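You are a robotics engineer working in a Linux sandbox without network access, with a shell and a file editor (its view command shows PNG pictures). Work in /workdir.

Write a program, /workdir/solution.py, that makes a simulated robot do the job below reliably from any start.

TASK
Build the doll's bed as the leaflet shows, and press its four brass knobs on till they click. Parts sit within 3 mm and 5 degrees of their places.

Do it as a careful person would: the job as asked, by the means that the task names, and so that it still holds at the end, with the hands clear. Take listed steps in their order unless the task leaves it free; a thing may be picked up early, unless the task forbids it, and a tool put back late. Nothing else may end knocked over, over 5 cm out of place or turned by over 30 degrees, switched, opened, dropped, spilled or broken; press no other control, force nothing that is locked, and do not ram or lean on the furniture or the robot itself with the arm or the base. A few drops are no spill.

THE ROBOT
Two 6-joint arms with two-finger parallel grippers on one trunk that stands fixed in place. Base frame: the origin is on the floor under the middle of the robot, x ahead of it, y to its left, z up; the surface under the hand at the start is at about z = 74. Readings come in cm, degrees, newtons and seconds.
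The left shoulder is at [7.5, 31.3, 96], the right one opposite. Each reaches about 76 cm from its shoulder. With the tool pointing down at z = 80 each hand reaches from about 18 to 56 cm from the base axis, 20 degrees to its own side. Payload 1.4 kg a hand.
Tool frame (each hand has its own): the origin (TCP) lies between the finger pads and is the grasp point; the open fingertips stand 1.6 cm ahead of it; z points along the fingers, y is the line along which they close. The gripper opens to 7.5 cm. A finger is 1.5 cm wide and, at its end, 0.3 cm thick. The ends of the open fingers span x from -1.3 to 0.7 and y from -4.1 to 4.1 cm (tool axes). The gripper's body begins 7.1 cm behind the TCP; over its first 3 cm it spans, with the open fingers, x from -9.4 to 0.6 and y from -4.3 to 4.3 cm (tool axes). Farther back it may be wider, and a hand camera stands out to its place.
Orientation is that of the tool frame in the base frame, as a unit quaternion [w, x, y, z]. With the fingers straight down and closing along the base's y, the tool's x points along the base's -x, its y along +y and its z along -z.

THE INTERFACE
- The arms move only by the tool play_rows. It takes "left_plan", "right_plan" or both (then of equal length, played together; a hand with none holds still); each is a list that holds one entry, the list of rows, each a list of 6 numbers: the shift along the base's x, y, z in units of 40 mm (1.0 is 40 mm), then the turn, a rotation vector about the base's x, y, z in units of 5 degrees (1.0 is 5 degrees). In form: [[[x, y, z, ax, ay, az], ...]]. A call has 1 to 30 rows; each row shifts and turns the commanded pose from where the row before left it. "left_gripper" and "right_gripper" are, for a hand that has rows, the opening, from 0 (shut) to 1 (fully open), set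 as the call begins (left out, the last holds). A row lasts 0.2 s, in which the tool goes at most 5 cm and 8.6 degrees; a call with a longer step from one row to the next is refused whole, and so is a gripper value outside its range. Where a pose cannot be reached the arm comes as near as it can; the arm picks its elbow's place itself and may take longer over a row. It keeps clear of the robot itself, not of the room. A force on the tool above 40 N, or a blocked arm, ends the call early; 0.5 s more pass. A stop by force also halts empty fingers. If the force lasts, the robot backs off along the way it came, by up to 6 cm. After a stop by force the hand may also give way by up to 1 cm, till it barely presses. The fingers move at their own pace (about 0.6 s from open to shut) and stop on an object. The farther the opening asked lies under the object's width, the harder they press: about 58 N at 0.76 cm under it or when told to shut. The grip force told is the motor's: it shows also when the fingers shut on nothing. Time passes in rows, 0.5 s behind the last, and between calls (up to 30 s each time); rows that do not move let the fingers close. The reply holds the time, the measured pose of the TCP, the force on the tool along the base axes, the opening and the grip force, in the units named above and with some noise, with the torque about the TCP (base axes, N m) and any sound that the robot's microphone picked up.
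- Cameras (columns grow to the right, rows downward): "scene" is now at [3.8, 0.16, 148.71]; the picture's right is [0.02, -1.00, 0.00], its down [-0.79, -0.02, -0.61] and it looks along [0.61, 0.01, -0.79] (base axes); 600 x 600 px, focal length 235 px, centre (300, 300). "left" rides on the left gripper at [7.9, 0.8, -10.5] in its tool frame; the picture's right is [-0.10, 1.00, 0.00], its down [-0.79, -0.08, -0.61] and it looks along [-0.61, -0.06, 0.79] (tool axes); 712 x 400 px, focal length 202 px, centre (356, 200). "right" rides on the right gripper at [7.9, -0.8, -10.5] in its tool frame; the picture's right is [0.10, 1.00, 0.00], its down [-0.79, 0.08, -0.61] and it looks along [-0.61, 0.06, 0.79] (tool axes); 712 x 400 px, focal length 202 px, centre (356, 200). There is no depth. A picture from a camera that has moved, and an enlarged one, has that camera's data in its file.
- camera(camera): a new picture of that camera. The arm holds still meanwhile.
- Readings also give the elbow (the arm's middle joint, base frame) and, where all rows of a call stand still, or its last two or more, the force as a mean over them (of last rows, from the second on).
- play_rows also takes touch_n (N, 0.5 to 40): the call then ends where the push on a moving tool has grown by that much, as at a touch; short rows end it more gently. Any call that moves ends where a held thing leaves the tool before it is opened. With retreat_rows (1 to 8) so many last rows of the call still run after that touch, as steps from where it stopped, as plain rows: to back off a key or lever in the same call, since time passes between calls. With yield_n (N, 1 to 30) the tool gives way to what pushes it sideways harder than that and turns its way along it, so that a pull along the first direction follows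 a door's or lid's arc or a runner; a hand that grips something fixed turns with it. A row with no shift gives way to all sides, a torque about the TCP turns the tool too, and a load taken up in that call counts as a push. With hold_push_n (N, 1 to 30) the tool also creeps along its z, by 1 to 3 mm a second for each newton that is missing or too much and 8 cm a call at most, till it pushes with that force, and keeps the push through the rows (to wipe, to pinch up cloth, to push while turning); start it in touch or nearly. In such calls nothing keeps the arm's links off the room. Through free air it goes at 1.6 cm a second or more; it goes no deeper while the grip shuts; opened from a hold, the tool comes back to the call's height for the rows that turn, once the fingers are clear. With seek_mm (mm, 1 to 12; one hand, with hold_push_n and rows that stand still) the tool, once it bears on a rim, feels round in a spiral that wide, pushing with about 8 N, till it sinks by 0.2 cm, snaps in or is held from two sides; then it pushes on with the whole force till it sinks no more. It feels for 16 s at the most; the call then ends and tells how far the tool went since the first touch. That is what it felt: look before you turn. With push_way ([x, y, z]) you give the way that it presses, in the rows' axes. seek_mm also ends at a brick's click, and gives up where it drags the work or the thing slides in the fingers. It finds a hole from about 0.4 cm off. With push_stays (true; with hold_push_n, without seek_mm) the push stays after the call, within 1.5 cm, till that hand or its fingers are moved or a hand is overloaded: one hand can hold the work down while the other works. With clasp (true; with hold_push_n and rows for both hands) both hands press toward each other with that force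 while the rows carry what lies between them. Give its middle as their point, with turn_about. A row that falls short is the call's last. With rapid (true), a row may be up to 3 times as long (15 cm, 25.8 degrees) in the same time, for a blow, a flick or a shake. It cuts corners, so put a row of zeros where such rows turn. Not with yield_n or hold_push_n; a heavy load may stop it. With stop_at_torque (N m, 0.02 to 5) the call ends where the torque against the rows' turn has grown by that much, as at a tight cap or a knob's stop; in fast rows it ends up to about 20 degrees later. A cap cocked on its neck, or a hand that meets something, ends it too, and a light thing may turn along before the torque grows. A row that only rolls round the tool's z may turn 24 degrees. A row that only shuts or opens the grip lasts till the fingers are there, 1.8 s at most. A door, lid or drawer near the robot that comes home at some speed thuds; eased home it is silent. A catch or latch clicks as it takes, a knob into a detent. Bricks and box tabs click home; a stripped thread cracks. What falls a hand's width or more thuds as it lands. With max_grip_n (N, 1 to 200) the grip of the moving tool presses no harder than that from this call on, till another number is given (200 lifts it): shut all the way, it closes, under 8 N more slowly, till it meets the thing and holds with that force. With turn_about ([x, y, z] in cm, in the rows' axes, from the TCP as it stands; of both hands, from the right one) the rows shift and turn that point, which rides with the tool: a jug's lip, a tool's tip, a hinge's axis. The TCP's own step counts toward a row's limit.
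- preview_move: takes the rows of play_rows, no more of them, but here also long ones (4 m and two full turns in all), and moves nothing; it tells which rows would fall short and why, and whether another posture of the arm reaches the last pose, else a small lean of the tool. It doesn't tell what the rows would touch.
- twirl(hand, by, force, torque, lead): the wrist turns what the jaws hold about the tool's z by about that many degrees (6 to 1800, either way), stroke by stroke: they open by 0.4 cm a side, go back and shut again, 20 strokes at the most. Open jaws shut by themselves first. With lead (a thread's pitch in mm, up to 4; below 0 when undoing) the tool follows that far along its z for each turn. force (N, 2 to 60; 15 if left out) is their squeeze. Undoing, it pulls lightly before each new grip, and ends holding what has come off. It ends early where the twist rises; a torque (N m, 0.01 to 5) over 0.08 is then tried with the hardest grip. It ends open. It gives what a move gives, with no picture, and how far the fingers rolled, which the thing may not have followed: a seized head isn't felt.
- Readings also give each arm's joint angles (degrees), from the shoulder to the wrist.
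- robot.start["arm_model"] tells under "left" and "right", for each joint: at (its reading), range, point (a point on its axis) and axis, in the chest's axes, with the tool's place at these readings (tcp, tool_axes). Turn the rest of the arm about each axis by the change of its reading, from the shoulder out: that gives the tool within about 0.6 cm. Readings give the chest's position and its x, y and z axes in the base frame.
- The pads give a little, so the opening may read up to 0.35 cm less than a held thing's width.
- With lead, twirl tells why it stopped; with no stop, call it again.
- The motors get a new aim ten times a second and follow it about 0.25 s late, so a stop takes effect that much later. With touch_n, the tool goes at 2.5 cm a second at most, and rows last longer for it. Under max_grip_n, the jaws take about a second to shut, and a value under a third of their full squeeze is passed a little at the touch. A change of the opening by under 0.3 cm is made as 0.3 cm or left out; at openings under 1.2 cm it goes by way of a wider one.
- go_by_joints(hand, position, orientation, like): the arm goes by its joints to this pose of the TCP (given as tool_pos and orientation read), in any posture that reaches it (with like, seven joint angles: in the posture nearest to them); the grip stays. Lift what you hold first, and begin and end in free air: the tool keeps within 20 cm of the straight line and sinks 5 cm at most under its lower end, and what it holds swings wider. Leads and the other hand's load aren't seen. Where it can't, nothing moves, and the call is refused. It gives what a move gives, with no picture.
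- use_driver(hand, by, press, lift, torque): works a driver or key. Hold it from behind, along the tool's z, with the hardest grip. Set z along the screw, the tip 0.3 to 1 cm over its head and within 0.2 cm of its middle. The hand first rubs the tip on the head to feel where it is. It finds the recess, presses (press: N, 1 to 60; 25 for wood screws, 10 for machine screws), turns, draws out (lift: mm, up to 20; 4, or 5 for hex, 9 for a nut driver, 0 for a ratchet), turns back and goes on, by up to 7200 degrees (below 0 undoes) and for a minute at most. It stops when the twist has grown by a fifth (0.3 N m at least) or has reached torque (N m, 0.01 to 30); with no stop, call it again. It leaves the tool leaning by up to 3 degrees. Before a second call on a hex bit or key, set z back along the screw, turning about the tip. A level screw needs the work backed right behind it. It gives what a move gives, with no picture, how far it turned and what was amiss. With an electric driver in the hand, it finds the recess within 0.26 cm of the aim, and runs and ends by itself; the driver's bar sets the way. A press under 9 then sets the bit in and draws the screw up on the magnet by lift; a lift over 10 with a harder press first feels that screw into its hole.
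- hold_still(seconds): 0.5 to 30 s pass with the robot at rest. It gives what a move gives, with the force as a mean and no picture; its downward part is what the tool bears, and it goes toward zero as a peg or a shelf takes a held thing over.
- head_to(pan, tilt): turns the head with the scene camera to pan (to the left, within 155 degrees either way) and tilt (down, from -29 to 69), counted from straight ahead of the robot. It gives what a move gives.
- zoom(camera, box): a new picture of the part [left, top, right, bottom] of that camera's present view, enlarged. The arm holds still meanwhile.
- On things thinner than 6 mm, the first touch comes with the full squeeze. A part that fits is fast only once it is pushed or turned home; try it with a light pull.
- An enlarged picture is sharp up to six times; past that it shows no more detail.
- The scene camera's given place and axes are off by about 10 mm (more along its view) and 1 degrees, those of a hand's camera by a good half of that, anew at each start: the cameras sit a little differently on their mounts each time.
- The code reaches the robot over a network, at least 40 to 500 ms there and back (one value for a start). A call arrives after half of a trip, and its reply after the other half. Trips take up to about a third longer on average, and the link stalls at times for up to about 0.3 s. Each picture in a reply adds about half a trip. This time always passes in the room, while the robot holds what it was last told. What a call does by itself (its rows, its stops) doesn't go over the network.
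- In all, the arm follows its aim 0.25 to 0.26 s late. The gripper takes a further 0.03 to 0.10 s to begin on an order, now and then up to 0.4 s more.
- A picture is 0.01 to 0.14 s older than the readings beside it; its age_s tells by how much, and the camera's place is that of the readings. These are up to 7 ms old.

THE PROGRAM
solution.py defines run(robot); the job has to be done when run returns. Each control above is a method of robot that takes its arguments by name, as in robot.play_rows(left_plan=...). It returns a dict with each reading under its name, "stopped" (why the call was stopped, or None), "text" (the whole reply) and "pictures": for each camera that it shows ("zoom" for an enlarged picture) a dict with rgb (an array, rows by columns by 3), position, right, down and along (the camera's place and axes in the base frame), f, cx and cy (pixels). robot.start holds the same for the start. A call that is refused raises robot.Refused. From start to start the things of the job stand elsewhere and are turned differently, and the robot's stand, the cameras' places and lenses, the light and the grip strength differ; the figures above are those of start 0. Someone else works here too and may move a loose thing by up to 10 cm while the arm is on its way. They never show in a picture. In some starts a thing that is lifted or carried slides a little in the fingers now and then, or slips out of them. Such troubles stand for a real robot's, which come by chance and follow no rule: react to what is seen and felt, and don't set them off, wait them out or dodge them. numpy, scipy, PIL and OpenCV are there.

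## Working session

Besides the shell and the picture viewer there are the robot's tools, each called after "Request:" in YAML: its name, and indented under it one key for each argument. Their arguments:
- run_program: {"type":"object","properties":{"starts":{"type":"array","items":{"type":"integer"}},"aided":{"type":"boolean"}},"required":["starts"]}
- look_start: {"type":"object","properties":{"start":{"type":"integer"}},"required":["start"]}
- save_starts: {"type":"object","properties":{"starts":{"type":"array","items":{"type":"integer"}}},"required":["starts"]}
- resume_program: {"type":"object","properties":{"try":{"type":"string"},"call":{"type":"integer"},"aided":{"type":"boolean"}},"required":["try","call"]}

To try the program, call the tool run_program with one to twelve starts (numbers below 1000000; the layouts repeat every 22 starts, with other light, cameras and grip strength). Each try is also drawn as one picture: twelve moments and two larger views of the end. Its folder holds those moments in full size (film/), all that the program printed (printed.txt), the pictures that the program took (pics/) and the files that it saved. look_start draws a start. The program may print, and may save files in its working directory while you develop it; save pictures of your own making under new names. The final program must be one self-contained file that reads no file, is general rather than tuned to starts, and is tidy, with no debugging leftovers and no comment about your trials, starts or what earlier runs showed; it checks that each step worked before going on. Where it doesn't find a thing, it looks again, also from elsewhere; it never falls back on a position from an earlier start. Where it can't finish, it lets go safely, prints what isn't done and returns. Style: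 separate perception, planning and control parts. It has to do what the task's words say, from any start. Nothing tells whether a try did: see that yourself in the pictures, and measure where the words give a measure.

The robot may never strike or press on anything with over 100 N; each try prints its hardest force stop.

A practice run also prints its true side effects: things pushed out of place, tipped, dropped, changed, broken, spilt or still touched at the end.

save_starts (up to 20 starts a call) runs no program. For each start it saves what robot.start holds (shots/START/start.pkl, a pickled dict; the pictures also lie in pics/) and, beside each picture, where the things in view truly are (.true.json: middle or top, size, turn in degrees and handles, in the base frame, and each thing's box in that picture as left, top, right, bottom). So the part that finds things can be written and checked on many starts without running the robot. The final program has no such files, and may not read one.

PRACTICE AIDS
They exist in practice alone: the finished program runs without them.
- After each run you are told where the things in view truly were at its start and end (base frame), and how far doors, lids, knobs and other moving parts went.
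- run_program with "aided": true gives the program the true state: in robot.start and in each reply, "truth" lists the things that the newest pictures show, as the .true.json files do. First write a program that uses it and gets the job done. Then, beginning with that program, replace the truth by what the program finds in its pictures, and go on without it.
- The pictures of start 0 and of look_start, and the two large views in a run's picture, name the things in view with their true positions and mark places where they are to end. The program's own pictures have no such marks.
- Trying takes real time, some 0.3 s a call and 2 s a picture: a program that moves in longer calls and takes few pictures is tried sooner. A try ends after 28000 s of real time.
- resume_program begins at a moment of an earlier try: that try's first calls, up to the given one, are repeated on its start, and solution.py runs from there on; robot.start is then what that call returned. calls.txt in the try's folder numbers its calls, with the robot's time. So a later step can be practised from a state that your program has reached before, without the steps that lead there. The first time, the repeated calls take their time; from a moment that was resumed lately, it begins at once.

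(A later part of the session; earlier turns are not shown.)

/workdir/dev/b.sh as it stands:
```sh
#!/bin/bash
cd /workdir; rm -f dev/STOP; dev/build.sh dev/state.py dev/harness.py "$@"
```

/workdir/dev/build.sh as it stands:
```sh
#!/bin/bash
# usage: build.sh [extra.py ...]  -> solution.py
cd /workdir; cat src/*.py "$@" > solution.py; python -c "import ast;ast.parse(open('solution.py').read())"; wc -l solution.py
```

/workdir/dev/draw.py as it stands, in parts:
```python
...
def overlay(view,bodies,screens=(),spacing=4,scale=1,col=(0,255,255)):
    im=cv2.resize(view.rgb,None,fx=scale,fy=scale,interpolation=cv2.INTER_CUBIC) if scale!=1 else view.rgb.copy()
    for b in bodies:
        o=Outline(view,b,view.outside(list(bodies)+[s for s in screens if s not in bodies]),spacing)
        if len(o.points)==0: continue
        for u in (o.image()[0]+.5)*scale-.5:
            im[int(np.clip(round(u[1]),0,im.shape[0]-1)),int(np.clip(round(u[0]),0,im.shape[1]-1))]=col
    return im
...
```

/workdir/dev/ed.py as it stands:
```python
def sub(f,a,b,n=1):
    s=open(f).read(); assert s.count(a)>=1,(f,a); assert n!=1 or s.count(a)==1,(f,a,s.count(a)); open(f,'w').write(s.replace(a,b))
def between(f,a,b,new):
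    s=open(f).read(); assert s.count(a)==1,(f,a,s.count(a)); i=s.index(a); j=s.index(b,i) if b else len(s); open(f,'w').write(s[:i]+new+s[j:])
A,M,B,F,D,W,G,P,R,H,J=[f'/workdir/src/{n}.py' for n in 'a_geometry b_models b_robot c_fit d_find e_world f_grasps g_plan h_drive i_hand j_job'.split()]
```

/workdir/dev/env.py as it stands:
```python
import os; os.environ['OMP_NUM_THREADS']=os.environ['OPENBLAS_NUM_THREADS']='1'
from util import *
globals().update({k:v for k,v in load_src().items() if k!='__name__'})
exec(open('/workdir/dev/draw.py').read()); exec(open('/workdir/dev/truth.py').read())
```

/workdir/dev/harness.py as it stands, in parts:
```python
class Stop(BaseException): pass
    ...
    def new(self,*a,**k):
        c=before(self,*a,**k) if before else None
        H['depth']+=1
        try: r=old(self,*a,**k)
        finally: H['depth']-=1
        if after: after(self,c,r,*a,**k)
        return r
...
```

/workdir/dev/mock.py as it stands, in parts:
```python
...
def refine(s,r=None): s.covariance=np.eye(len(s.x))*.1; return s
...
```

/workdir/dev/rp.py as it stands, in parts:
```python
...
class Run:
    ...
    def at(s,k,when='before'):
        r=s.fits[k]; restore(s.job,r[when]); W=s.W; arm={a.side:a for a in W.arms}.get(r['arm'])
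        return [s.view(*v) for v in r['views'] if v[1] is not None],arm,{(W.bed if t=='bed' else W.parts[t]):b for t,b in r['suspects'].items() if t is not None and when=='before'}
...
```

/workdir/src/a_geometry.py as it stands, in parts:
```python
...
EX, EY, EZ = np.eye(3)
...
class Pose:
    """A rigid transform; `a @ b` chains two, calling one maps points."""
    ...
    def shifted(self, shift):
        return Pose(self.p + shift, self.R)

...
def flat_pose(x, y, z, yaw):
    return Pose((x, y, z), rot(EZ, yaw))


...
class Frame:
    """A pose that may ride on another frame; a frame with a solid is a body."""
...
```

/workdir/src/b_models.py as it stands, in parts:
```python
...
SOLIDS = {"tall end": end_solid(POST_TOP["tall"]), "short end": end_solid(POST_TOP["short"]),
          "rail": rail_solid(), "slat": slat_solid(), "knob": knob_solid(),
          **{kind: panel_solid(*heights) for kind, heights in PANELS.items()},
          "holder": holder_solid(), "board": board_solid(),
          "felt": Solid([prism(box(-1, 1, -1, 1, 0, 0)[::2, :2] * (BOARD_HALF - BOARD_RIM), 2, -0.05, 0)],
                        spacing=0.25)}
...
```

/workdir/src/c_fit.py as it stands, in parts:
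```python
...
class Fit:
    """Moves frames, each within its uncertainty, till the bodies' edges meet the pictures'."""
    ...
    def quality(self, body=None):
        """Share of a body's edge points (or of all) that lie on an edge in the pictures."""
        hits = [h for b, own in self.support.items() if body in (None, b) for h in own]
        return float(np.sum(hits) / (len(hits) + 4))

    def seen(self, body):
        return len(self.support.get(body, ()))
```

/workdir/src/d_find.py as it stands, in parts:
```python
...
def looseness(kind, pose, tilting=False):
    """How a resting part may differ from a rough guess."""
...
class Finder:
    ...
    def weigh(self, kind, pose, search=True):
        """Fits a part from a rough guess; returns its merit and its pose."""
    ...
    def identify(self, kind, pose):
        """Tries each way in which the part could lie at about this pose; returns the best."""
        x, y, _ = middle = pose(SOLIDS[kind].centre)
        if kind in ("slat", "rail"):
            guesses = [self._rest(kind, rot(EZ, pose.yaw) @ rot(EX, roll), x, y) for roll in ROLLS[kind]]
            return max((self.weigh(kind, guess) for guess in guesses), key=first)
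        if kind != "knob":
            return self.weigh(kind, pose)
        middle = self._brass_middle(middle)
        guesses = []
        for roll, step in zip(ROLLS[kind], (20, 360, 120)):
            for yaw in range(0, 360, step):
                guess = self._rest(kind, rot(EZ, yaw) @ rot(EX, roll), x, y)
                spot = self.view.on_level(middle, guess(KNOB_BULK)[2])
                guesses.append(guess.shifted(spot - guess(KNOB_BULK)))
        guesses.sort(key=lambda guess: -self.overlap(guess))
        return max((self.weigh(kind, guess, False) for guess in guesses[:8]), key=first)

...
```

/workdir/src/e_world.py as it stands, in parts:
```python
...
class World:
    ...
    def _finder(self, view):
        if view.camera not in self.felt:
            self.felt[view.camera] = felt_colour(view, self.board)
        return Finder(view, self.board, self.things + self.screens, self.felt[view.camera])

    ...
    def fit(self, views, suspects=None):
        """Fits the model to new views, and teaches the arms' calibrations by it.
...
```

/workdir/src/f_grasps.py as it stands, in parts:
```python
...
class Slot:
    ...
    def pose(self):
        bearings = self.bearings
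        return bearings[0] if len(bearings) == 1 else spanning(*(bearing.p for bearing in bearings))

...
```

View /tmp/l.png

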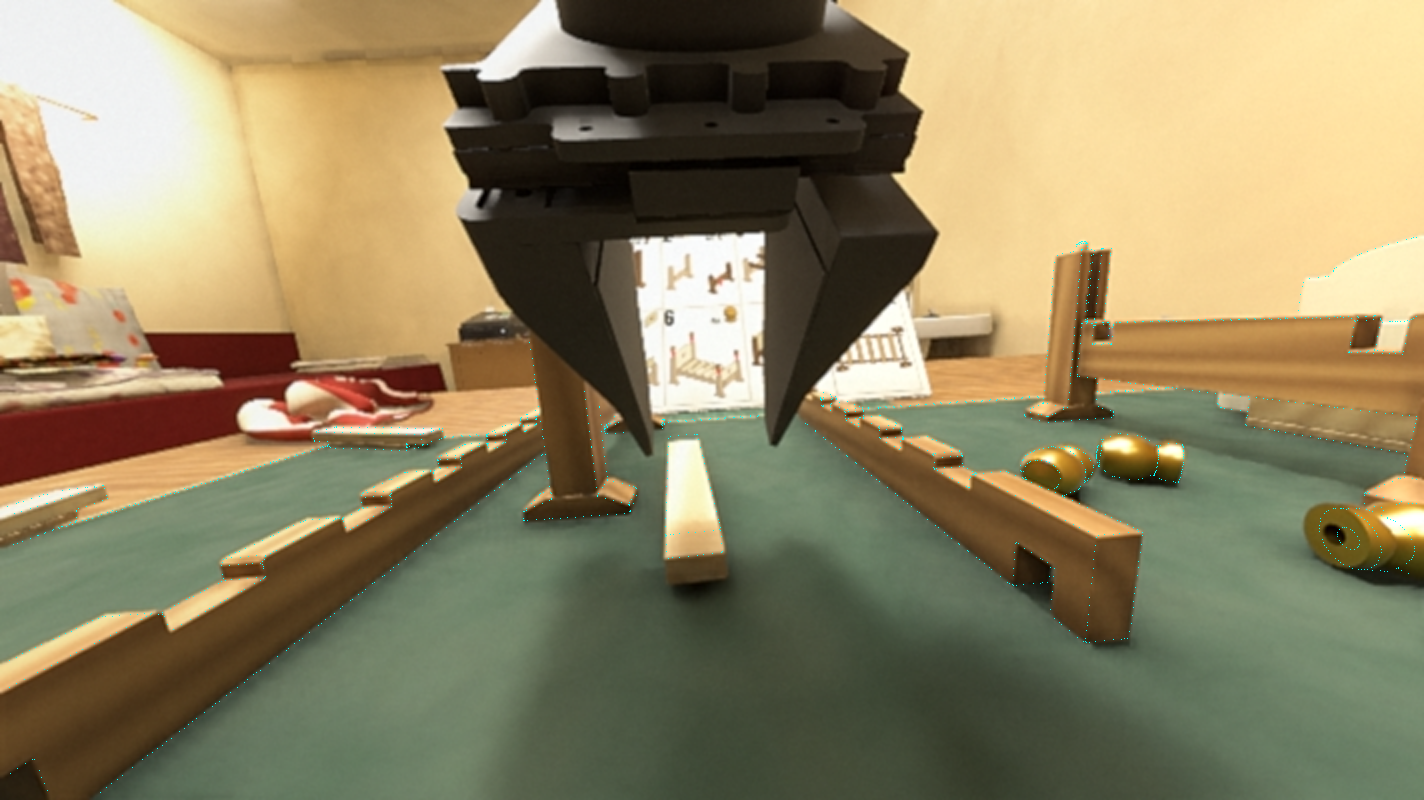

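```bash
cd /workdir && cat src/c_fit.py
```

```text
# ======================================================================================
# Perception: fitting models to the edges in pictures
# ======================================================================================

class View:
    """A picture with the frame of its camera (x right, y down, z along)."""

    BINS = 8
    BLOOM = 0.7  # pixels by which the bright side of an edge grows, for its slope in the log picture

    def __init__(self, picture, camera):
        self.rgb = np.ascontiguousarray(picture["rgb"])
        self.camera = camera
        self.f = float(picture["f"])
        self.centre = np.array([picture["cx"], picture["cy"]], float) - 0.5
        self.size = np.array(self.rgb.shape[1::-1])
        self.log = np.log(self.rgb.astype(np.float32) + 24)
        self.smooth = cv2.GaussianBlur(self.log, (0, 0), 0.9)
        self._edge_maps, self._blurred = {}, {}

    def project(self, points):
        """Pixels and depths of points."""
        local = self.camera.pose.inv(points)
        depth = local[..., 2]
        return self.centre + self.f * local[..., :2] / np.maximum(depth, 0.1)[..., None], depth

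    def shows(self, points, border=2):
        pixels, depth = self.project(points)
        return (depth > 1) & np.all((pixels > border) & (pixels < self.size - 1 - border), -1)

    def rays(self, pixels):
        flat = (np.asarray(pixels, float) - self.centre) / self.f
        return np.concatenate([flat, np.ones_like(flat[..., :1])], -1) @ self.camera.pose.R.T

    def on_level(self, pixels, z):
        rays, eye = self.rays(pixels), self.camera.pose.p
        return eye + rays * ((z - eye[2]) / rays[..., 2:])

    def blurred(self, sigma):
        if sigma not in self._blurred:
            self._blurred[sigma] = cv2.GaussianBlur(self.log, (0, 0), sigma)
        return self._blurred[sigma]

    def outside(self, bodies):
        """The bodies, less the camera's own housing."""
        return [b for b in bodies if not (b.solid is CAMERA_MOUNT and b.parent is self.camera.parent)]

    def cover(self, bodies):
        """Mask of the pixels that these bodies take up."""
        mask = np.zeros(self.rgb.shape[:2], np.uint8)
        for body in self.outside(bodies):
            for low, high in body.solid.bulk:
                corners = body.pose(box(*np.c_[low, high].ravel()))
                depth = self.project(corners)[1] - 1
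                a, b = np.nonzero((depth[:, None] > 0) & (depth <= 0))
                cuts = corners[a] + (corners[b] - corners[a]) * (depth[a] / (depth[a] - depth[b]))[:, None]
                if depth.max() > 0:
                    pixels = self.project(np.vstack([corners[depth > 0], cuts]))[0]
                    cv2.fillConvexPoly(mask, cv2.convexHull(pixels.astype(np.int32)), 1)
        return mask

    def edge_map(self, shrink):
        """Edge strength for each direction of the normal, in a shrunken picture."""
        if shrink not in self._edge_maps:
            small = cv2.resize(self.smooth, None, fx=1 / shrink, fy=1 / shrink,
                               interpolation=cv2.INTER_AREA)
            gx, gy = (cv2.Sobel(small, cv2.CV_32F, a, 1 - a, scale=1 / 8) for a in (1, 0))
            total = np.ones((1, 3), np.float32)
            xx, yy, xy = (cv2.transform(a * b, total) for a, b in ((gx, gx), (gy, gy), (gx, gy)))
            power = np.sqrt(xx + yy) + 1e-6
            strength = power / (power + 0.09)
            c, s = (xx - yy) / power ** 2, 2 * xy / power ** 2
            maps = []
            for angle in np.arange(self.BINS) * 2 * np.pi / self.BINS:
                match = np.maximum(c * np.float32(np.cos(angle)) + s * np.float32(np.sin(angle)), 0)
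                maps.append(np.pad(cv2.GaussianBlur(strength * match ** 2, (0, 0), 0.8), 1))
            self._edge_maps[shrink] = np.array(maps)
        return self._edge_maps[shrink]

    def edges_across(self, pixels, normals, reach, keep=4):
        """Offsets and strengths of the clearest edges along each normal."""
        step = max(1.0, reach / 14)
        along = np.arange(-np.ceil(reach / step) - 2, np.ceil(reach / step) + 3) * step
        tangents = normals[:, ::-1] * (1, -1)
        image = self.smooth if step < 1.5 else self.blurred(round(step) * 0.6)
        profile = 0
        for side in (-2.0, 0.0, 2.0):
            grid = (pixels + side * tangents)[:, None] + along[:, None] * normals[:, None]
            profile = profile + cv2.remap(image, grid.astype(np.float32), None, cv2.INTER_LINEAR,
                                          borderMode=cv2.BORDER_REPLICATE) / 3
        rise = (profile[:, 2:] - profile[:, :-2]) / 2
        slope = np.linalg.norm(rise, axis=2)
        before, here, after = slope[:, :-2], slope[:, 1:-1], slope[:, 2:]
        peaks = np.where((here >= before) & (here > after), here, 0)
        fine = 0.5 * (before - after) / np.minimum(before - 2 * here + after, -1e-9)
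        best = np.argsort(-peaks, axis=1)[:, :keep]
        bloom = self.BLOOM * rise[:, 1:-1].mean(2)
        offsets = np.take_along_axis(along[2:-2] + step * (np.clip(fine, -1, 1) + bloom), best, 1)
        peaks = np.take_along_axis(peaks, best, 1) ** 2
        return offsets, peaks / (peaks + 0.05 ** 2)


class Outline:
    """Points on the edges of one body that one view shows."""

    def __init__(self, view, body, others, spacing):
        self.view, self.body = view, body
        solid, pose, eye = body.solid, body.pose, view.camera.pose.p
        sight = pose.inv(eye) - solid.points
        face_a, face_b = (np.sum(sight * n, 1) > 0 for n in (solid.normals_a, solid.normals_b))
        index = np.flatnonzero((face_a ^ face_b) | (solid.sharp & face_a))
        index = index[view.shows(pose(solid.points[index]), 3)]
        self.points, self.tangents, self.lines = (a[index] for a in (solid.points, solid.tangents, solid.lines))
        pixels, normals, length = self.image()
        direction = np.round(np.arctan2(normals[:, 1], normals[:, 0]) / np.pi * 6) % 6
        cell = np.floor(pixels / spacing)
        key = ((cell[:, 0] * 1000 + cell[:, 1]) * 6 + direction) * 64 + self.lines % 64
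        index = np.unique(key, return_index=True)[1]
        index = index[length[index] > 0.2]
        for other in others:
            if len(index):
                into = other.pose.inv
                grow = -0.015 if other is body else other.solid.veil
                index = index[~other.solid.hides((into @ pose)(self.points[index]), into(eye), grow)]
        self.points, self.tangents, self.lines = (a[index] for a in (self.points, self.tangents, self.lines))

    def image(self):
        """Pixels, unit normals in the picture, and foreshortening of the edge points."""
        pose = self.body.pose
        pixels, depth = self.view.project(pose(self.points))
        way = self.view.project(pose(self.points + 0.01 * self.tangents))[0] - pixels
        length = np.linalg.norm(way, axis=1) * depth / (0.01 * self.view.f)
        return pixels, unit(way)[:, ::-1] * (1, -1), length

    def motion(self, free):
        """Pixel motion of each point for a unit step of each unknown."""
        points, camera = self.body.pose(self.points), self.view.camera.pose
        local = camera.inv(points)
        columns = []
        for frame, basis in free.items():
            sign = self.body.rides_on(frame) - self.view.camera.rides_on(frame)
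            axes = np.eye(3) if frame.parent is None else frame.parent.pose.R
            shift, turn = (axes @ basis[:3]).T, (axes @ basis[3:]).T
            columns.append(sign * (shift + cross(turn[None], (points - frame.pose.p)[:, None])))
        move = np.concatenate(columns, 1) @ camera.R
        flat = local[:, None, :2] / local[:, None, 2:]
        return (move[..., :2] - flat * move[..., 2:]) * (self.view.f / local[:, 2, None, None])


def freedom(shift, turn):
    """Independent uncertainties of a pose: cm along, and degrees about, its parent's axes."""
    basis = np.diag(np.r_[np.broadcast_to(shift, 3), np.radians(np.broadcast_to(turn, 3))])
    return basis[:, basis.any(0)]


def on_table(shift, turn):
    return freedom((shift, shift, 0), (0, 0, turn))


class Fit:
    """Moves frames, each within its uncertainty, till the bodies' edges meet the pictures'."""

    POINT_ERROR, LINE_ERROR = 0.6, 0.3  # pixels
    MODEL_ERROR, MISMATCH = 0.02, 0.035

    def __init__(self, views, bodies, free, screens=(), spacing=9):
        self.views, self.bodies, self.free, self.spacing = views, list(bodies), free, spacing
        self.screens = self.bodies + [s for s in screens if s not in self.bodies]
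        self.start = {frame: frame.local for frame in free}
        ends = np.cumsum([basis.shape[1] for basis in free.values()])
        self.slots = {f: slice(e - b.shape[1], e) for (f, b), e in zip(free.items(), ends)}
        self.x = np.zeros(ends[-1])
        self.covariance = np.eye(ends[-1])
        self.support = {}

    def set(self, x):
        self.x = x
        for frame, basis in self.free.items():
            twist, start = basis @ x[self.slots[frame]], self.start[frame]
            frame.local = Pose(start.p + twist[:3], rot_vec(twist[3:]) @ start.R)

    def search_for(self, frame, bodies, views=None):
        """Coarse search for one of the frames alone, by some of the bodies."""
        frame.local = self.start[frame]
        alone = Fit(views or self.views, bodies, {frame: self.free[frame]}, self.screens, self.spacing)
        alone.search(tries=300 * len(alone.x))
        self.x[self.slots[frame]] = alone.x

    def undo(self):
        self.set(np.zeros_like(self.x))

    def outlines(self, spacing):
        centres = np.array([s.pose(s.solid.centre) for s in self.screens])
        radii = np.array([s.solid.radius + s.solid.veil for s in self.screens])
        found = []
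        for view in self.views:
            rays = centres - view.camera.pose.p
            away = np.linalg.norm(rays, axis=1)
            spread = np.where(away > radii, np.arcsin(np.minimum(radii / away, 1)), np.pi)
            frame = unit(view.rays([(0, 0), view.size / 2, view.size]))
            field = np.arccos(frame @ frame[1] - 1e-9).max()
            for i, body in enumerate(self.bodies):
                if np.arccos(unit(rays[i]) @ frame[1] * 0.999999) < field + spread[i]:
                    apart = np.arccos(unit(rays) @ unit(rays[i]) * 0.999999)
                    before = (apart < spread + spread[i]) & (away - radii < away[i] + radii[i])
                    others = view.outside(self.screens[k] for k in np.flatnonzero(before))
                    found.append(Outline(view, body, others, spacing))
        return [outline for outline in found if len(outline.points) > 2]

    def search(self, tries=2500, most=260):
        """Coarse search for the best overlay within the uncertainties; returns its score."""
        random = np.random.default_rng(0)
        outlines = self.outlines(self.spacing)
        if not outlines:
            return 0.0
        sets = []
        for outline in outlines:
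            pixels, normals, _ = outline.image()
            pick = random.permutation(len(pixels))[:max(25, most // len(outlines))]
            angle = np.arctan2(normals[pick, 1], normals[pick, 0])
            bins = np.round(angle / np.pi * View.BINS).astype(int) % View.BINS
            sets.append((outline.view, pixels[pick], bins, outline.motion(self.free)[pick]))
        count = sum(len(pixels) for _, pixels, _, _ in sets)
        spread = sum(np.einsum("nka,nla->kl", m, m) for *_, m in sets) / count
        power, axes = np.linalg.eigh(spread)
        reach = np.sqrt(np.maximum(power, 1e-9))
        blur = max(1.5, reach.max() / 3.5)
        steps = (random.normal(size=(tries, len(reach))) * 1.2 * reach / np.hypot(reach, blur)) @ axes.T
        while True:
            score = -0.004 * np.sum((self.x + steps) ** 2, 1)
            for view, pixels, bins, motion in sets:
                own = np.sqrt(np.mean(np.sum(motion ** 2, (1, 2))) / reach.dot(reach))
                shrink = int(2 ** np.clip(np.round(np.log2(blur * own / 1.3 + 1e-9)), 0, 4))
                maps = view.edge_map(shrink)
                spots = [np.clip((pixels[:, a] + steps @ motion[..., a].T + 0.5) / shrink + 1,
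                                 0, maps.shape[2 - a] - 1).astype(np.int32) for a in (0, 1)]
                score = score + maps[bins, spots[1], spots[0]].sum(1) / count
            order = np.argsort(-score)
            if blur <= 1.5:
                self.set(self.x + steps[order[0]])
                return float(score[order[0]])
            wander = np.minimum(1.0 * blur / reach, 0.8)
            blur = max(1.5, blur / 1.6)
            parents = steps[order[(random.random(tries // 2) ** 2 * tries / 25).astype(int)]]
            steps = np.vstack([steps[order[:20]],
                               parents + (random.normal(size=parents.shape) * wander) @ axes.T])

    def _measure(self, outlines, reach):
        """For all edge points: their motion, the edges near them, their lines, and pixels to the cm."""
        parts, lines = [], 0
        for outline in outlines:
            pixels, normals, _ = outline.image()
            scale = outline.view.f / outline.view.project(outline.body.pose(outline.points))[1]
            own = np.unique(outline.lines, return_inverse=True)[1]
            within = max(reach, 2.5 * np.hypot(0.6, self.MISMATCH * np.median(scale)))
            parts.append((np.einsum("nka,na->nk", outline.motion(self.free), normals),
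                          *outline.view.edges_across(pixels, normals, within), own + lines, scale))
            lines += own.max() + 1
        return [np.concatenate(part) for part in zip(*parts)]

    def _solve(self, rows, offsets, like, lines, scale):
        """The least-squares step and its normal matrix; the points of a line share one error."""
        share = like.sum(1) + 1e-9
        rows = np.c_[rows, np.sum(like * offsets, 1) / share]
        weight = share / self.POINT_ERROR ** 2
        common = np.hypot(self.LINE_ERROR, self.MODEL_ERROR * scale)
        by_line = sparse.csr_matrix((weight * common, (lines, np.arange(len(lines)))))
        sums = by_line @ rows
        normal = rows.T @ (rows * weight[:, None]) - sums.T @ (sums / (1 + by_line @ common)[:, None])
        pull, normal = normal[:-1, -1] - self.x, normal[:-1, :-1] + np.eye(len(self.x))
        return np.linalg.solve(normal, pull), normal

    def refine(self, reaches=(8, 4)):
        """Least squares on the nearest edges; `support` then tells how well each body fits."""
        self.support = {}
        for reach in reaches:
            outlines = self.outlines(self.spacing)
            if not outlines:
                return self
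            rows, offsets, strength, lines, scale = self._measure(outlines, reach)
            step, blur = np.zeros_like(self.x), np.hypot(0.6, self.MISMATCH * scale)[:, None]
            for width in np.geomspace(reach / 2, reach / 8, 6):
                miss = offsets - (rows @ step)[:, None]
                like = strength * np.exp(-0.5 * miss ** 2 / (width ** 2 + blur ** 2))
                like /= like.sum(1, keepdims=True) + 0.25
                step, normal = self._solve(rows, offsets, like, lines, scale)
            self.set(self.x + step)
        self.covariance = np.linalg.inv(normal)
        hits = np.split(like.sum(1) / 0.8, np.cumsum([len(o.points) for o in outlines])[:-1])
        for outline, hit in zip(outlines, hits):
            self.support.setdefault(outline.body, []).extend(hit)
        return self

    def quality(self, body=None):
        """Share of a body's edge points (or of all) that lie on an edge in the pictures."""
        hits = [h for b, own in self.support.items() if body in (None, b) for h in own]
        return float(np.sum(hits) / (len(hits) + 4))

    def seen(self, body):
        return len(self.support.get(body, ()))
```

```bash
cd /workdir && cat > /tmp/k.py <<'EOF'
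import sys; sys.path.insert(0,'/workdir/dev')
from rp import *
r=Run('018_start15'); V,a,S=r.at(4,'after'); W=r.W
F=W._finder(V[0])
p0=flat_pose(47.52,-2.71,74.9,2.5)
m,p=F.weigh('slat',p0); print(m,p.p,p.yaw)
for dx in np.arange(-1,2.1,.25):
    b=Frame(p0.shifted(EX*dx),None,SOLIDS['slat']); fit=Fit([V[0]],[b],{b:looseness('slat',b.pose)},F.known,8); fit.refine((5,3)); print(round(dx,2),round(fit.quality(),3),b.pose.p.round(2),fit.seen(b))
ims=[]
for x in (47.8,48.95):
    b=Frame(flat_pose(x,-2.72-(48.95-x)*.05,74.9,2.9),None,SOLIDS['slat']); im=overlay(V[0],[b],W.screens,2,5); print(type(im)); ims.append(im)
from PIL import Image
o=Image.new('RGB',(1000,600))
for k,im in enumerate(ims):
    im=im if isinstance(im,Image.Image) else Image.fromarray(im); o.paste(im.crop((1500,1000,2000,1600)),(500*k,0))
o.save('/tmp/l.png')
EOF
python /tmp/k.py
```

```text
0.694084984902538 [48.92 -2.72 74.9 ] 2.91700496798858
-1.0 0.678 [46.72 -2.85 74.9 ] 39
-0.75 0.681 [46.74 -2.85 74.9 ] 39
-0.5 0.861 [47.41 -2.79 74.9 ] 37
-0.25 0.86 [47.41 -2.79 74.9 ] 37
0.0 0.86 [47.41 -2.79 74.9 ] 37
0.25 0.86 [47.41 -2.79 74.9 ] 37
0.5 0.857 [47.41 -2.79 74.9 ] 36
0.75 0.695 [47.98 -2.76 74.9 ] 36
1.0 0.705 [48.92 -2.72 74.9 ] 34
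1.25 0.71 [48.92 -2.72 74.9 ] 34
1.5 0.704 [48.93 -2.72 74.9 ] 33
1.75 0.699 [48.92 -2.72 74.9 ] 33
2.0 0.709 [48.92 -2.72 74.9 ] 34
<class 'numpy.ndarray'>
<class 'numpy.ndarray'>
```

```bash
cd /workdir && cat > /tmp/e.py <<'EOF'
import sys; sys.path.insert(0,'/workdir/dev')
from ed import *
sub(D,'''            return max((self.weigh(kind, guess) for guess in guesses), key=first)
        if kind != "knob":''','''            best = max((self.weigh(kind, guess) for guess in guesses), key=first)
            slid = [self.weigh(kind, best[1] @ Pose(EX * along), False) for along in (-1.5, -1, -0.5, 0.5, 1, 1.5)]
            return max([best] + slid, key=first)
        if kind != "knob":''')
EOF
python /tmp/e.py; dev/build.sh; cat >> /tmp/k.py <<'EOF'
m,p=F.identify('slat',p0); print('identify',m,p.p,p.yaw)
EOF
python /tmp/k.py | tail -1; timeout 500 python dev/mock.py 3 2>&1 | tail -3
cp -r src bak/src_1940; echo '{"setbacks":5,"limit":2300}' > dev/cfg.json; dev/b.sh
```

```text
2902 solution.py
identify 0.8605959685739318 [47.41 -2.79 74.9 ] 2.844449939843334
    if slot.name in('slat 5','far knob of the short end') and r: e=H['job'].planner.slots[1].part; e.local=e.local@Pose((.3,0,0))
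                                                                   ^
NameError: name 'H' is not defined
3060 solution.py
```

Request:
run_program:
  starts: [19,5,4,10,24,25,15,12]
  aided: true

```text
start 19: the program ran to its end; ended at 1547 s after 1402 calls; force stops 0; side effects: none; picture: runs/019_start19/film.png
truly, at the start (base frame, cm): short bed end middle [58.6, -12.7, 81.5], turned -47.0 degrees; side rail middle [52.5, 25.5, 76.4], turned 0.0 degrees; side rail middle [69.8, 30.2, 76.4], turned -6.0 degrees; bed slat middle [35.3, 44.5, 75.4], turned -82.0 degrees; bed slat middle [44.7, 41.0, 75.6], turned -90.0 degrees; bed slat middle [48.7, 47.5, 75.6], turned 91.0 degrees; bed slat middle [55.1, 41.0, 75.6], turned -90.0 degrees; bed slat middle [67.4, 36.3, 75.6], turned 171.0 degrees; tall heart panel middle [53.5, -31.0, 81.0], turned -90.0 degrees; short heart panel middle [53.5, -26.0, 78.5], turned -90.0 degrees; bed knob middle [37.9, -2.5, 76.0], turned -101.0 degrees; bed knob middle [42.0, -16.6, 76.0], turned -120.0 degrees; bed knob middle [45.9, -1.4, 76.0], turned 41.0 degrees; bed knob middle [47.2, -40.7, 75.1], turned -94.0 degrees; panel holder middle [53.5, -28.5, 76.3], turned -90.0 degrees; tall bed end middle [61.0, 18.5, 83.5], turned -90.0 degrees
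truly, at the end (base frame, cm): short bed end middle [46.3, -13.3, 81.5], turned -88.0 degrees; side rail middle [52.0, 0.3, 80.9], turned 91.0 degrees; side rail middle [40.4, 0.0, 80.9], turned -89.0 degrees; bed slat middle [46.2, -4.6, 82.0], turned -179.0 degrees; bed slat middle [46.1, 9.8, 82.0], turned -178.0 degrees; bed slat middle [46.4, -9.4, 82.0], turned 2.0 degrees; bed slat middle [46.1, 5.0, 82.0], turned -178.0 degrees; bed slat middle [46.1, 0.2, 82.0], turned -178.0 degrees; tall heart panel middle [46.0, 13.6, 87.9], turned -89.0 degrees; short heart panel middle [46.3, -13.4, 85.4], turned -88.0 degrees; bed knob middle [54.5, 13.8, 92.8], turned -150.0 degrees; bed knob middle [54.9, -13.1, 88.9], turned -128.0 degrees; bed knob middle [37.5, 13.5, 92.8], turned -164.0 degrees; bed knob middle [37.9, -13.6, 88.8], turned 124.0 degrees
undone ["the far knob of the short end hasn't clicked"] calls 1402 pics 717 real 4889 cpu 205

start 5: the program ran to its end; ended at 2020 s after 2062 calls; force stops 0; side effects: bed knob is still touched; picture: runs/019_start5/film.png
truly, at the start (base frame, cm): short bed end middle [48.9, 0.0, 81.5], turned 10.0 degrees; side rail middle [49.6, 34.5, 76.4], turned -177.0 degrees; side rail middle [47.5, 40.2, 76.4], turned 0.0 degrees; bed slat middle [34.3, 56.3, 75.6], turned 89.0 degrees; bed slat middle [39.7, 51.0, 75.6], turned -90.0 degrees; bed slat middle [34.5, 24.4, 75.6], turned 100.0 degrees; bed slat middle [50.1, 51.0, 75.6], turned -90.0 degrees; tall heart panel middle [48.5, -21.0, 81.0], turned -90.0 degrees; short heart panel middle [48.5, -16.0, 78.5], turned -90.0 degrees; bed knob middle [41.2, 1.1, 76.0], turned 51.0 degrees; bed knob middle [58.7, -0.7, 76.0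], turned -164.0 degrees; bed knob middle [34.8, 9.1, 76.0], turned -169.0 degrees; bed knob middle [43.3, -31.1, 75.1], turned -12.0 degrees; panel holder middle [48.5, -18.5, 76.3], turned -90.0 degrees; tall bed end middle [56.0, 28.5, 83.5], turned -90.0 degrees; green felt board middle [49.0, 15.0, 74.4], turned -90.0 degrees
truly, at the end (base frame, cm): short bed end middle [42.2, -7.1, 81.5], turned 88.0 degrees; side rail middle [48.5, 6.3, 80.9], turned 88.0 degrees; side rail middle [36.9, 6.6, 80.9], turned -92.0 degrees; bed slat middle [43.0, 16.0, 82.0], turned -2.0 degrees; bed slat middle [42.4, -3.1, 82.0], turned 178.0 degrees; bed slat middle [42.8, 11.3, 82.0], turned 178.0 degrees; bed slat middle [42.6, 1.7, 82.0], turned 178.0 degrees; bed slat middle [42.6, 6.5, 82.0], turned -1.0 degrees; tall heart panel middle [43.1, 20.0, 87.9], turned -92.0 degrees; short heart panel middle [42.3, -7.1, 85.4], turned -92.0 degrees; bed knob middle [51.6, 19.7, 92.8], turned 85.0 degrees; bed knob middle [34.6, 20.2, 92.8], turned -63.0 degrees; bed knob middle [50.7, -7.3, 88.8], turned -175.0 degrees; bed knob middle [34.0, -6.8, 91.8], turned 142.0 degrees; panel holder middle [48.5, -18.0, 76.3], turned -89.0 degrees; tall bed end middle [43.1, 20.0, 83.5], turned -91.0 degrees
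undone ["the near knob of the short end isn't in"] calls 2062 pics 1082 real 7177 cpu 273

start 4: the program ran to its end; ended at 1843 s after 1945 calls; force stops 0; side effects: none; picture: runs/019_start4/film.png
truly, at the start (base frame, cm): short bed end middle [39.7, -21.5, 81.5], turned 15.0 degrees; side rail middle [47.5, 10.5, 76.4], turned 0.0 degrees; side rail middle [47.5, 15.2, 76.4], turned 0.0 degrees; bed slat middle [36.4, 32.2, 75.6], turned 82.0 degrees; bed slat middle [36.6, 2.2, 75.6], turned -140.0 degrees; bed slat middle [42.0, 30.9, 75.6], turned -96.0 degrees; bed slat middle [63.1, 25.9, 75.6], turned -128.0 degrees; bed slat middle [55.3, 26.0, 75.6], turned -90.0 degrees; tall heart panel middle [48.5, -46.0, 81.0], turned -90.0 degrees; short heart panel middle [48.5, -41.0, 78.5], turned -90.0 degrees; bed knob middle [33.6, -50.8, 76.0], turned -90.0 degrees; bed knob middle [37.7, -55.9, 75.1], turned 76.0 degrees; bed knob middle [28.8, -17.1, 75.1], turned 173.0 degrees; bed knob middle [31.6, -27.8, 76.0], turned -25.0 degrees; green felt board middle [49.0, -10.0, 74.4], turned -90.0 degrees; tall bed end middle [56.0, 3.5, 83.5], turned -90.0 degrees
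truly, at the end (base frame, cm): short bed end middle [43.7, -24.9, 81.5], turned 95.0 degrees; side rail middle [48.3, -10.9, 80.9], turned 95.0 degrees; side rail middle [47.8, 12.4, 76.4], turned -16.0 degrees; bed slat middle [36.4, 32.2, 75.6], turned 82.0 degrees; bed slat middle [37.3, -38.9, 75.6], turned -141.0 degrees; bed slat middle [42.0, 30.9, 75.6], turned -96.0 degrees; bed slat middle [63.1, 25.9, 75.6], turned -128.0 degrees; bed slat middle [55.3, 26.0, 75.6], turned -90.0 degrees; tall heart panel middle [48.5, -46.0, 81.0], turned -90.0 degrees; short heart panel middle [48.5, -41.0, 78.5], turned -90.0 degrees; bed knob middle [33.4, -50.8, 76.0], turned -180.0 degrees; bed knob middle [37.7, -55.9, 75.1], turned 76.0 degrees; bed knob middle [28.8, -17.1, 75.1], turned 173.0 degrees; bed knob middle [32.9, -31.7, 76.0], turned 133.0 degrees
undone ["the near rail isn't in", "the slat 5 isn't in"] calls 1945 pics 1028 real 7287 cpu 264

start 10: the program ran to its end; ended at 2180 s after 1564 calls; force stops 0; side effects: none; picture: runs/019_start10/film.png
truly, at the start (base frame, cm): short bed end middle [43.7, -10.5, 81.5], turned 112.0 degrees; side rail middle [47.5, 10.5, 76.4], turned 0.0 degrees; side rail middle [54.8, 16.1, 76.4], turned -3.0 degrees; bed slat middle [29.1, 34.1, 75.0], turned 82.0 degrees; bed slat middle [39.7, 26.0, 75.6], turned -90.0 degrees; bed slat middle [62.4, 31.3, 75.6], turned -102.0 degrees; bed slat middle [50.1, 26.0, 75.6], turned -90.0 degrees; bed slat middle [45.8, 27.2, 75.6], turned -93.0 degrees; tall heart panel middle [48.5, -46.0, 81.0], turned -90.0 degrees; short heart panel middle [48.5, -41.0, 78.5], turned -90.0 degrees; bed knob middle [29.7, -34.4, 75.3], turned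 -137.0 degrees; bed knob middle [61.8, -27.6, 76.0], turned 177.0 degrees; bed knob middle [29.6, -7.1, 75.1], turned -101.0 degrees; bed knob middle [29.7, -15.6, 75.1], turned 115.0 degrees; green felt board middle [49.0, -10.0, 74.4], turned -90.0 degrees; tall bed end middle [56.0, 3.5, 83.5], turned -90.0 degrees
truly, at the end (base frame, cm): short bed end middle [40.4, -24.9, 81.5], turned 88.0 degrees; side rail middle [46.8, -11.7, 80.9], turned 88.0 degrees; side rail middle [35.1, -11.2, 80.9], turned 88.0 degrees; bed slat middle [40.6, -16.2, 82.0], turned 178.0 degrees; bed slat middle [41.3, -1.8, 82.0], turned -2.0 degrees; bed slat middle [40.9, -11.4, 82.0], turned 178.0 degrees; bed slat middle [41.1, -6.7, 82.0], turned -2.0 degrees; bed slat middle [40.5, -21.0, 82.0], turned -2.0 degrees; tall heart panel middle [41.5, 2.0, 87.9], turned -92.0 degrees; short heart panel middle [40.4, -24.9, 85.4], turned -92.0 degrees; bed knob middle [31.9, -24.6, 88.8], turned 136.0 degrees; bed knob middle [50.0, 1.7, 92.8], turned -141.0 degrees; bed knob middle [33.0, 2.4, 92.8], turned -118.0 degrees; bed knob middle [48.8, -25.2, 88.8], turned -109.0 degrees
undone [] calls 1564 pics 801 real 6750 cpu 223

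start 24: the program ran to its end; ended at 1825 s after 1334 calls; force stops 0; side effects: none; picture: runs/019_start24/film.png
truly, at the start (base frame, cm): short bed end middle [60.2, -22.0, 81.5], turned 5.0 degrees; side rail middle [52.5, 15.5, 76.4], turned 0.0 degrees; side rail middle [52.5, 20.2, 76.4], turned 0.0 degrees; bed slat middle [39.5, 31.0, 75.6], turned -90.0 degrees; bed slat middle [48.2, 40.8, 74.7], turned 176.0 degrees; bed slat middle [49.9, 31.0, 75.6], turned -90.0 degrees; bed slat middle [55.1, 31.0, 75.6], turned -90.0 degrees; bed slat middle [68.2, 34.7, 75.6], turned -23.0 degrees; tall heart panel middle [53.5, -41.0, 81.0], turned -90.0 degrees; short heart panel middle [53.5, -36.0, 78.5], turned -90.0 degrees; bed knob middle [41.0, 9.0, 76.0], turned 104.0 degrees; bed knob middle [39.9, -16.2, 76.0], turned 84.0 degrees; bed knob middle [50.9, -3.3, 76.0], turned -44.0 degrees; bed knob middle [37.9, -12.0, 76.0], turned -18.0 degrees; panel holder middle [53.5, -38.5, 76.3], turned -90.0 degrees
truly, at the end (base frame, cm): short bed end middle [45.3, -21.7, 81.5], turned 89.0 degrees; side rail middle [48.0, 16.0, 76.4], turned -4.0 degrees; side rail middle [51.4, -8.4, 80.9], turned 89.0 degrees; bed slat middle [39.5, 31.0, 75.6], turned -90.0 degrees; bed slat middle [48.2, 40.8, 74.7], turned 176.0 degrees; bed slat middle [49.9, 31.0, 75.6], turned -90.0 degrees; bed slat middle [55.1, 31.0, 75.6], turned -90.0 degrees; bed slat middle [68.2, 34.7, 75.6], turned -23.0 degrees; tall heart panel middle [53.5, -41.0, 81.0], turned -90.0 degrees; short heart panel middle [53.5, -36.0, 78.5], turned -90.0 degrees; bed knob middle [39.0, -47.0, 76.0], turned -159.0 degrees; bed knob middle [39.7, -32.3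, 76.0], turned -139.0 degrees; bed knob middle [38.3, -36.6, 76.0], turned 26.0 degrees; bed knob middle [38.8, -40.8, 76.0], turned -36.0 degrees
undone ["the near rail isn't in", "the slat 5 isn't in"] calls 1334 pics 684 real 6331 cpu 178

start 25: the program ran to its end; ended at 2303 s after 2384 calls; force stops 0; side effects: bed knob is still touched; picture: runs/019_start25/film.png
truly, at the start (base frame, cm): short bed end middle [56.2, -9.0, 81.5], turned 179.0 degrees; side rail middle [52.5, 25.5, 76.4], turned 0.0 degrees; side rail middle [52.5, 30.2, 76.4], turned 0.0 degrees; bed slat middle [36.9, 46.6, 75.6], turned -91.0 degrees; bed slat middle [44.8, 8.6, 75.6], turned -78.0 degrees; bed slat middle [56.2, 10.3, 75.6], turned 153.0 degrees; bed slat middle [58.0, 40.7, 75.6], turned 76.0 degrees; bed slat middle [68.1, 40.3, 75.6], turned -50.0 degrees; tall heart panel middle [53.5, -31.0, 81.0], turned -90.0 degrees; short heart panel middle [53.5, -26.0, 78.5], turned -90.0 degrees; bed knob middle [45.0, -11.4, 76.0], turned 76.0 degrees; bed knob middle [38.3, -8.5, 76.0], turned -92.0 degrees; bed knob middle [40.8, -33.7, 76.0], turned -62.0 degrees; bed knob middle [49.8, -36.2, 76.0], turned -149.0 degrees; tall bed end middle [61.0, 18.5, 83.5], turned -90.0 degrees; green felt board middle [54.0, 5.0, 74.4], turned -90.0 degrees
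truly, at the end (base frame, cm): short bed end middle [46.9, -14.4, 81.5], turned -90.0 degrees; side rail middle [41.2, -0.9, 80.9], turned -90.0 degrees; side rail middle [52.9, -1.0, 80.9], turned 89.0 degrees; bed slat middle [47.0, 3.8, 82.0], turned -180.0 degrees; bed slat middle [46.9, -10.5, 82.0], turned 0.0 degrees; bed slat middle [47.1, 8.6, 82.0], turned 180.0 degrees; bed slat middle [46.9, -5.7, 82.0], turned 0.0 degrees; bed slat middle [47.0, -0.9, 82.0], turned 0.0 degrees; tall heart panel middle [47.2, 12.5, 87.9], turned -90.0 degrees; short heart panel middle [47.0, -14.4, 85.4], turned -90.0 degrees; bed knob middle [38.5, -14.7, 91.6], turned 127.0 degrees; bed knob middle [55.4, -14.4, 88.8], turned -104.0 degrees; bed knob middle [55.7, 12.5, 92.8], turned -144.0 degrees; bed knob middle [38.7, 12.5, 92.8], turned -126.0 degrees; panel holder middle [53.5, -28.4, 76.3], turned -91.0 degrees; tall bed end middle [47.2, 12.5, 83.5], turned -90.0 degrees
stopped calls 2384 pics 1237 real 8507 cpu 292

start 15: the program ran to its end; ended at 1447 s after 1228 calls; force stops 0; side effects: none; picture: runs/019_start15/film.png
truly, at the start (base frame, cm): short bed end middle [50.0, -31.5, 81.5], turned -90.0 degrees; side rail middle [47.5, 10.5, 76.4], turned 0.0 degrees; side rail middle [52.2, -12.6, 76.4], turned 2.0 degrees; bed slat middle [29.1, 15.7, 74.7], turned -90.0 degrees; bed slat middle [46.1, 33.2, 75.6], turned -159.0 degrees; bed slat middle [47.0, -1.9, 75.6], turned -176.0 degrees; bed slat middle [64.9, 27.5, 75.6], turned -108.0 degrees; bed slat middle [32.9, 32.4, 75.6], turned -114.0 degrees; tall heart panel middle [48.5, -46.0, 81.0], turned -90.0 degrees; short heart panel middle [48.5, -41.0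, 78.5], turned -90.0 degrees; bed knob middle [46.6, -24.0, 76.0], turned -39.0 degrees; bed knob middle [38.0, -50.3, 76.0], turned -81.0 degrees; bed knob middle [45.7, -19.1, 76.0], turned 25.0 degrees; bed knob middle [38.7, -23.6, 76.0], turned -21.0 degrees; green felt board middle [49.0, -10.0, 74.4], turned -90.0 degrees; tall bed end middle [56.0, 3.5, 83.5], turned -90.0 degrees
truly, at the end (base frame, cm): short bed end middle [42.4, -28.2, 81.5], turned -86.0 degrees; side rail middle [36.0, -15.0, 80.9], turned 93.0 degrees; side rail middle [47.5, -14.4, 80.9], turned 93.0 degrees; bed slat middle [42.3, -24.2, 82.0], turned 3.0 degrees; bed slat middle [42.0, -19.4, 82.0], turned -177.0 degrees; bed slat middle [41.5, -9.9, 82.0], turned -177.0 degrees; bed slat middle [41.7, -14.7, 82.0], turned -177.0 degrees; bed slat middle [41.2, -5.1, 82.0], turned -177.0 degrees; tall heart panel middle [41.0, -1.2, 87.9], turned -87.0 degrees; short heart panel middle [42.4, -28.2, 85.4], turned -86.0 degrees; bed knob middle [32.6, -1.7, 92.8], turned -148.0 degrees; bed knob middle [50.9, -27.6, 88.8], turned -130.0 degrees; bed knob middle [49.6, -0.7, 92.8], turned 169.0 degrees; bed knob middle [33.9, -28.7, 88.8], turned 114.0 degrees
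undone [] calls 1228 pics 618 real 4511 cpu 200

start 12: the program ran to its end; ended at 2034 s after 1211 calls; force stops 0; side effects: none; picture: runs/019_start12/film.png
truly, at the start (base frame, cm): short bed end middle [44.5, -13.7, 81.5], turned 103.0 degrees; side rail middle [52.5, 15.5, 76.4], turned 0.0 degrees; side rail middle [52.5, 20.2, 76.4], turned 0.0 degrees; bed slat middle [37.5, 38.0, 75.6], turned -69.0 degrees; bed slat middle [45.9, 5.5, 75.6], turned 85.0 degrees; bed slat middle [62.5, 40.3, 74.7], turned 0.0 degrees; bed slat middle [63.4, 30.8, 75.6], turned -9.0 degrees; bed slat middle [45.4, 29.6, 75.6], turned 103.0 degrees; tall heart panel middle [53.5, -41.0, 81.0], turned -90.0 degrees; short heart panel middle [53.5, -36.0, 78.5], turned -90.0 degrees; bed knob middle [57.6, -2.5, 76.0], turned -26.0 degrees; bed knob middle [57.0, -15.5, 76.0], turned -13.0 degrees; bed knob middle [36.2, -2.4, 76.0], turned -144.0 degrees; bed knob middle [39.9, -34.7, 76.0], turned -160.0 degrees; panel holder middle [53.5, -38.5, 76.3], turned -90.0 degrees
truly, at the end (base frame, cm): short bed end middle [46.7, -20.3, 81.5], turned 91.0 degrees; side rail middle [40.8, -6.9, 80.9], turned -90.0 degrees; side rail middle [52.4, -6.8, 80.9], turned 90.0 degrees; bed slat middle [46.5, 2.8, 82.0], turned 1.0 degrees; bed slat middle [46.6, -11.6, 82.0], turned -179.0 degrees; bed slat middle [46.6, -6.8, 82.0], turned 1.0 degrees; bed slat middle [46.6, -16.4, 82.0], turned 1.0 degrees; bed slat middle [46.6, -2.0, 82.0], turned -179.0 degrees; tall heart panel middle [46.6, 6.7, 87.9], turned -89.0 degrees; short heart panel middle [46.8, -20.3, 85.4], turned -89.0 degrees; bed knob middle [55.1, 6.7, 92.9], turned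 -136.0 degrees; bed knob middle [40.1, -2.3, 76.3], turned -18.0 degrees; bed knob middle [55.2, -20.2, 88.8], turned -143.0 degrees
undone ["the near knob of the tall end isn't in", "the near knob of the short end isn't in"] calls 1211 pics 614 real 5763 cpu 201
```

```bash
cd /workdir; for s in 19 5 4 10 24 25 15 12; do echo == $s; grep -E "SETBACK" runs/019_start$s/log.txt | cut -c1-110; done; cat dev/rail.py dev/stat.py; cat dev/ev.sh
```

```text
== 19
1186 1280.7   SETBACK a pose is out of reach
1196 1293.1   SETBACK a pose is out of reach
1207 1306.5   SETBACK a pose is out of reach
== 5
  50  112.7   SETBACK the knob isn't where it was
  58  128.1   SETBACK a pose is out of reach
 878  844.2   SETBACK the near rail doesn't go in
2061 2013.8   SETBACK no way is clear
2062 2020.4  SETBACK no way is clear
2062 2020.4  SETBACK no way is clear
2062 2020.4  SETBACK no way is clear
2062 2020.4  SETBACK no way is clear
2062 2020.4  SETBACK no way is clear
2062 2020.4 SETBACK no way is clear
== 4
  89  151.4   SETBACK something keeps the fingers from the knob
 437  474.1   SETBACK the near rail doesn't go in
 738  746.1   SETBACK the near rail doesn't go in
1324 1261.7   SETBACK a pose is out of reach
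1374 1328.3   SETBACK the rail left the fingers
1602 1525.1   SETBACK a pose is out of reach
1933 1816.7   SETBACK a pose is out of reach
== 10
 642  812.5   SETBACK the near rail doesn't go in
1385 1889.7  SETBACK no knob was within reach
== 24
 754 1009.8   SETBACK the near rail doesn't go in
 911 1210.3   SETBACK a pose is out of reach
1182 1537.8   SETBACK the near rail doesn't go in
1256 1661.8   SETBACK a pose is out of reach
1289 1727.4   SETBACK a pose is out of reach
1320 1790.0   SETBACK a pose is out of reach
== 25
 618  616.0   SETBACK the near rail doesn't go in
1076  987.0   SETBACK the near rail doesn't go in
1253 1155.8   SETBACK a pose is out of reach
2262 2154.1   SETBACK a pose is out of reach
== 15
  95  202.4   SETBACK the tall end left the fingers
== 12
  52  134.5   SETBACK a pose is out of reach
 610  988.8   SETBACK the slat isn't where it was
 754 1231.9   SETBACK the tall panel isn't where it was
1032 1672.9   SETBACK the fingers have no room about the knob
1112 1818.5  SETBACK no knob was within reach
1131 1860.2  SETBACK no knob was within reach
1149 1900.2  SETBACK no knob was within reach
1167 1940.6  SETBACK no knob was within reach
1189 1983.6   SETBACK the knob left the fingers
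1210 2028.9  SETBACK no knob was within reach
import sys,re,numpy as np
run,a,b=sys.argv[1],int(sys.argv[2]),int(sys.argv[3]); mv=len(sys.argv)>4
num=lambda s:[float(x) for x in re.findall(r'-?\d+\.?\d*',s)]
for l in open(f'/workdir/runs/{run}/log.txt'):
    w=l.split()
    if not w[0].isdigit() or not a<=int(w[0])<=b: continue
    t=' '.join(w[2:])
    if t.startswith('study off'):
        G=re.findall(r'\[([^\]]*)\]',t.split(' T[')[0]); g=np.array(num(G[-1])).reshape(-1,3)
        T=re.findall(r'T\[([^\]]*)\] y(\S+) t(\S+)',t)
        print(w[0],'off',' / '.join(' '.join(f'{x*10:.1f}' for x in r) for r in g),'|',' ; '.join(c.replace(', ',' ')+f' {float(y):.0f}'+(f' t{tt}' if tt!='0' else '') for c,y,tt in T))
    elif t.startswith('mv'):
        if mv:
            d,e=[np.array(num(x)) for x in re.findall(r'\[([^\]]*)\]',t)]
            print('   ',' '.join(f'J{k+1}:{d[k]:.2f}({e[k]:+.2f})' for k in range(6) if abs(d[k])>.03 or abs(e[k])>.1))
    elif t.startswith(('ENTER','SETBACK','CONFIRM','grip','lookout')): print(w[0],t[:70])
import sys,glob,re,collections
rows=collections.defaultdict(list)
for d in sorted(glob.glob('/workdir/runs/'+sys.argv[1])):
    cur=None; o=[]
    def close(t):
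        if cur: o.append((cur['k'],t-cur['t'],cur['e'],cur['r']))
    for l in open(d+'/log.txt'):
        w=l.split()
        if len(w)<3 or not w[0].isdigit(): continue
        t=float(w[1]); s=' '.join(w[2:])
        if s.startswith(('MOVE','SQUARE','PRESS ','END','---- take_stock')):
            close(t); k='stock' if 'stock' in s else 'park' if '-> park' in s else re.match(r'MOVE (\w+ )?(\w+) \(',s).group(2) if s.startswith('MOVE') else w[2].lower()
            cur=dict(k=k,t=t,e='',r='')
        elif cur and s.startswith('ENTER'): cur['e']+=w[3][0]
        elif cur and s.startswith('SETBACK'): cur['r']='!'
    for k,t,e,r in o: rows[k].append((t,r))
    if len(sys.argv)>2: print(d.split('_')[-1],' '.join(f'{t:.0f}{e}{r}' for k,t,e,r in o if k==sys.argv[2]))
print(' | '.join(f'{k} n{len(v)} !{sum(bool(r) for _,r in v)} {sum(t for t,_ in v)/len(v):.0f}s' for k,v in rows.items()))
#!/bin/bash
# ev.sh RUN [FROM TO] : events only
awk -v a=${2:-0} -v b=${3:-99999} '$1>=a && $1<=b' /workdir/runs/$1/log.txt | grep -E "SETBACK|MOVE|CONFIRM|FORGET|!!|END|ENTER|PRESS |SQUARE|found|lookout None|Error" | sed 's/  */ /g; s/^ //; s/ slot (.*T\[/ T[/; s/ d\[.*//; s/ rough False//; s/\(\.[0-9]\)[0-9]/\1/g; s/ t0\.0)/)/g; s/,74\.9 / /g' | cut -d' ' -f1,3- | awk '{ if ($2=="ENTER") {e=e substr($3,1,1)} else { if (e!="") printf "%s ", e; e=""; print } }' | cut -c1-${4:-125}
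```

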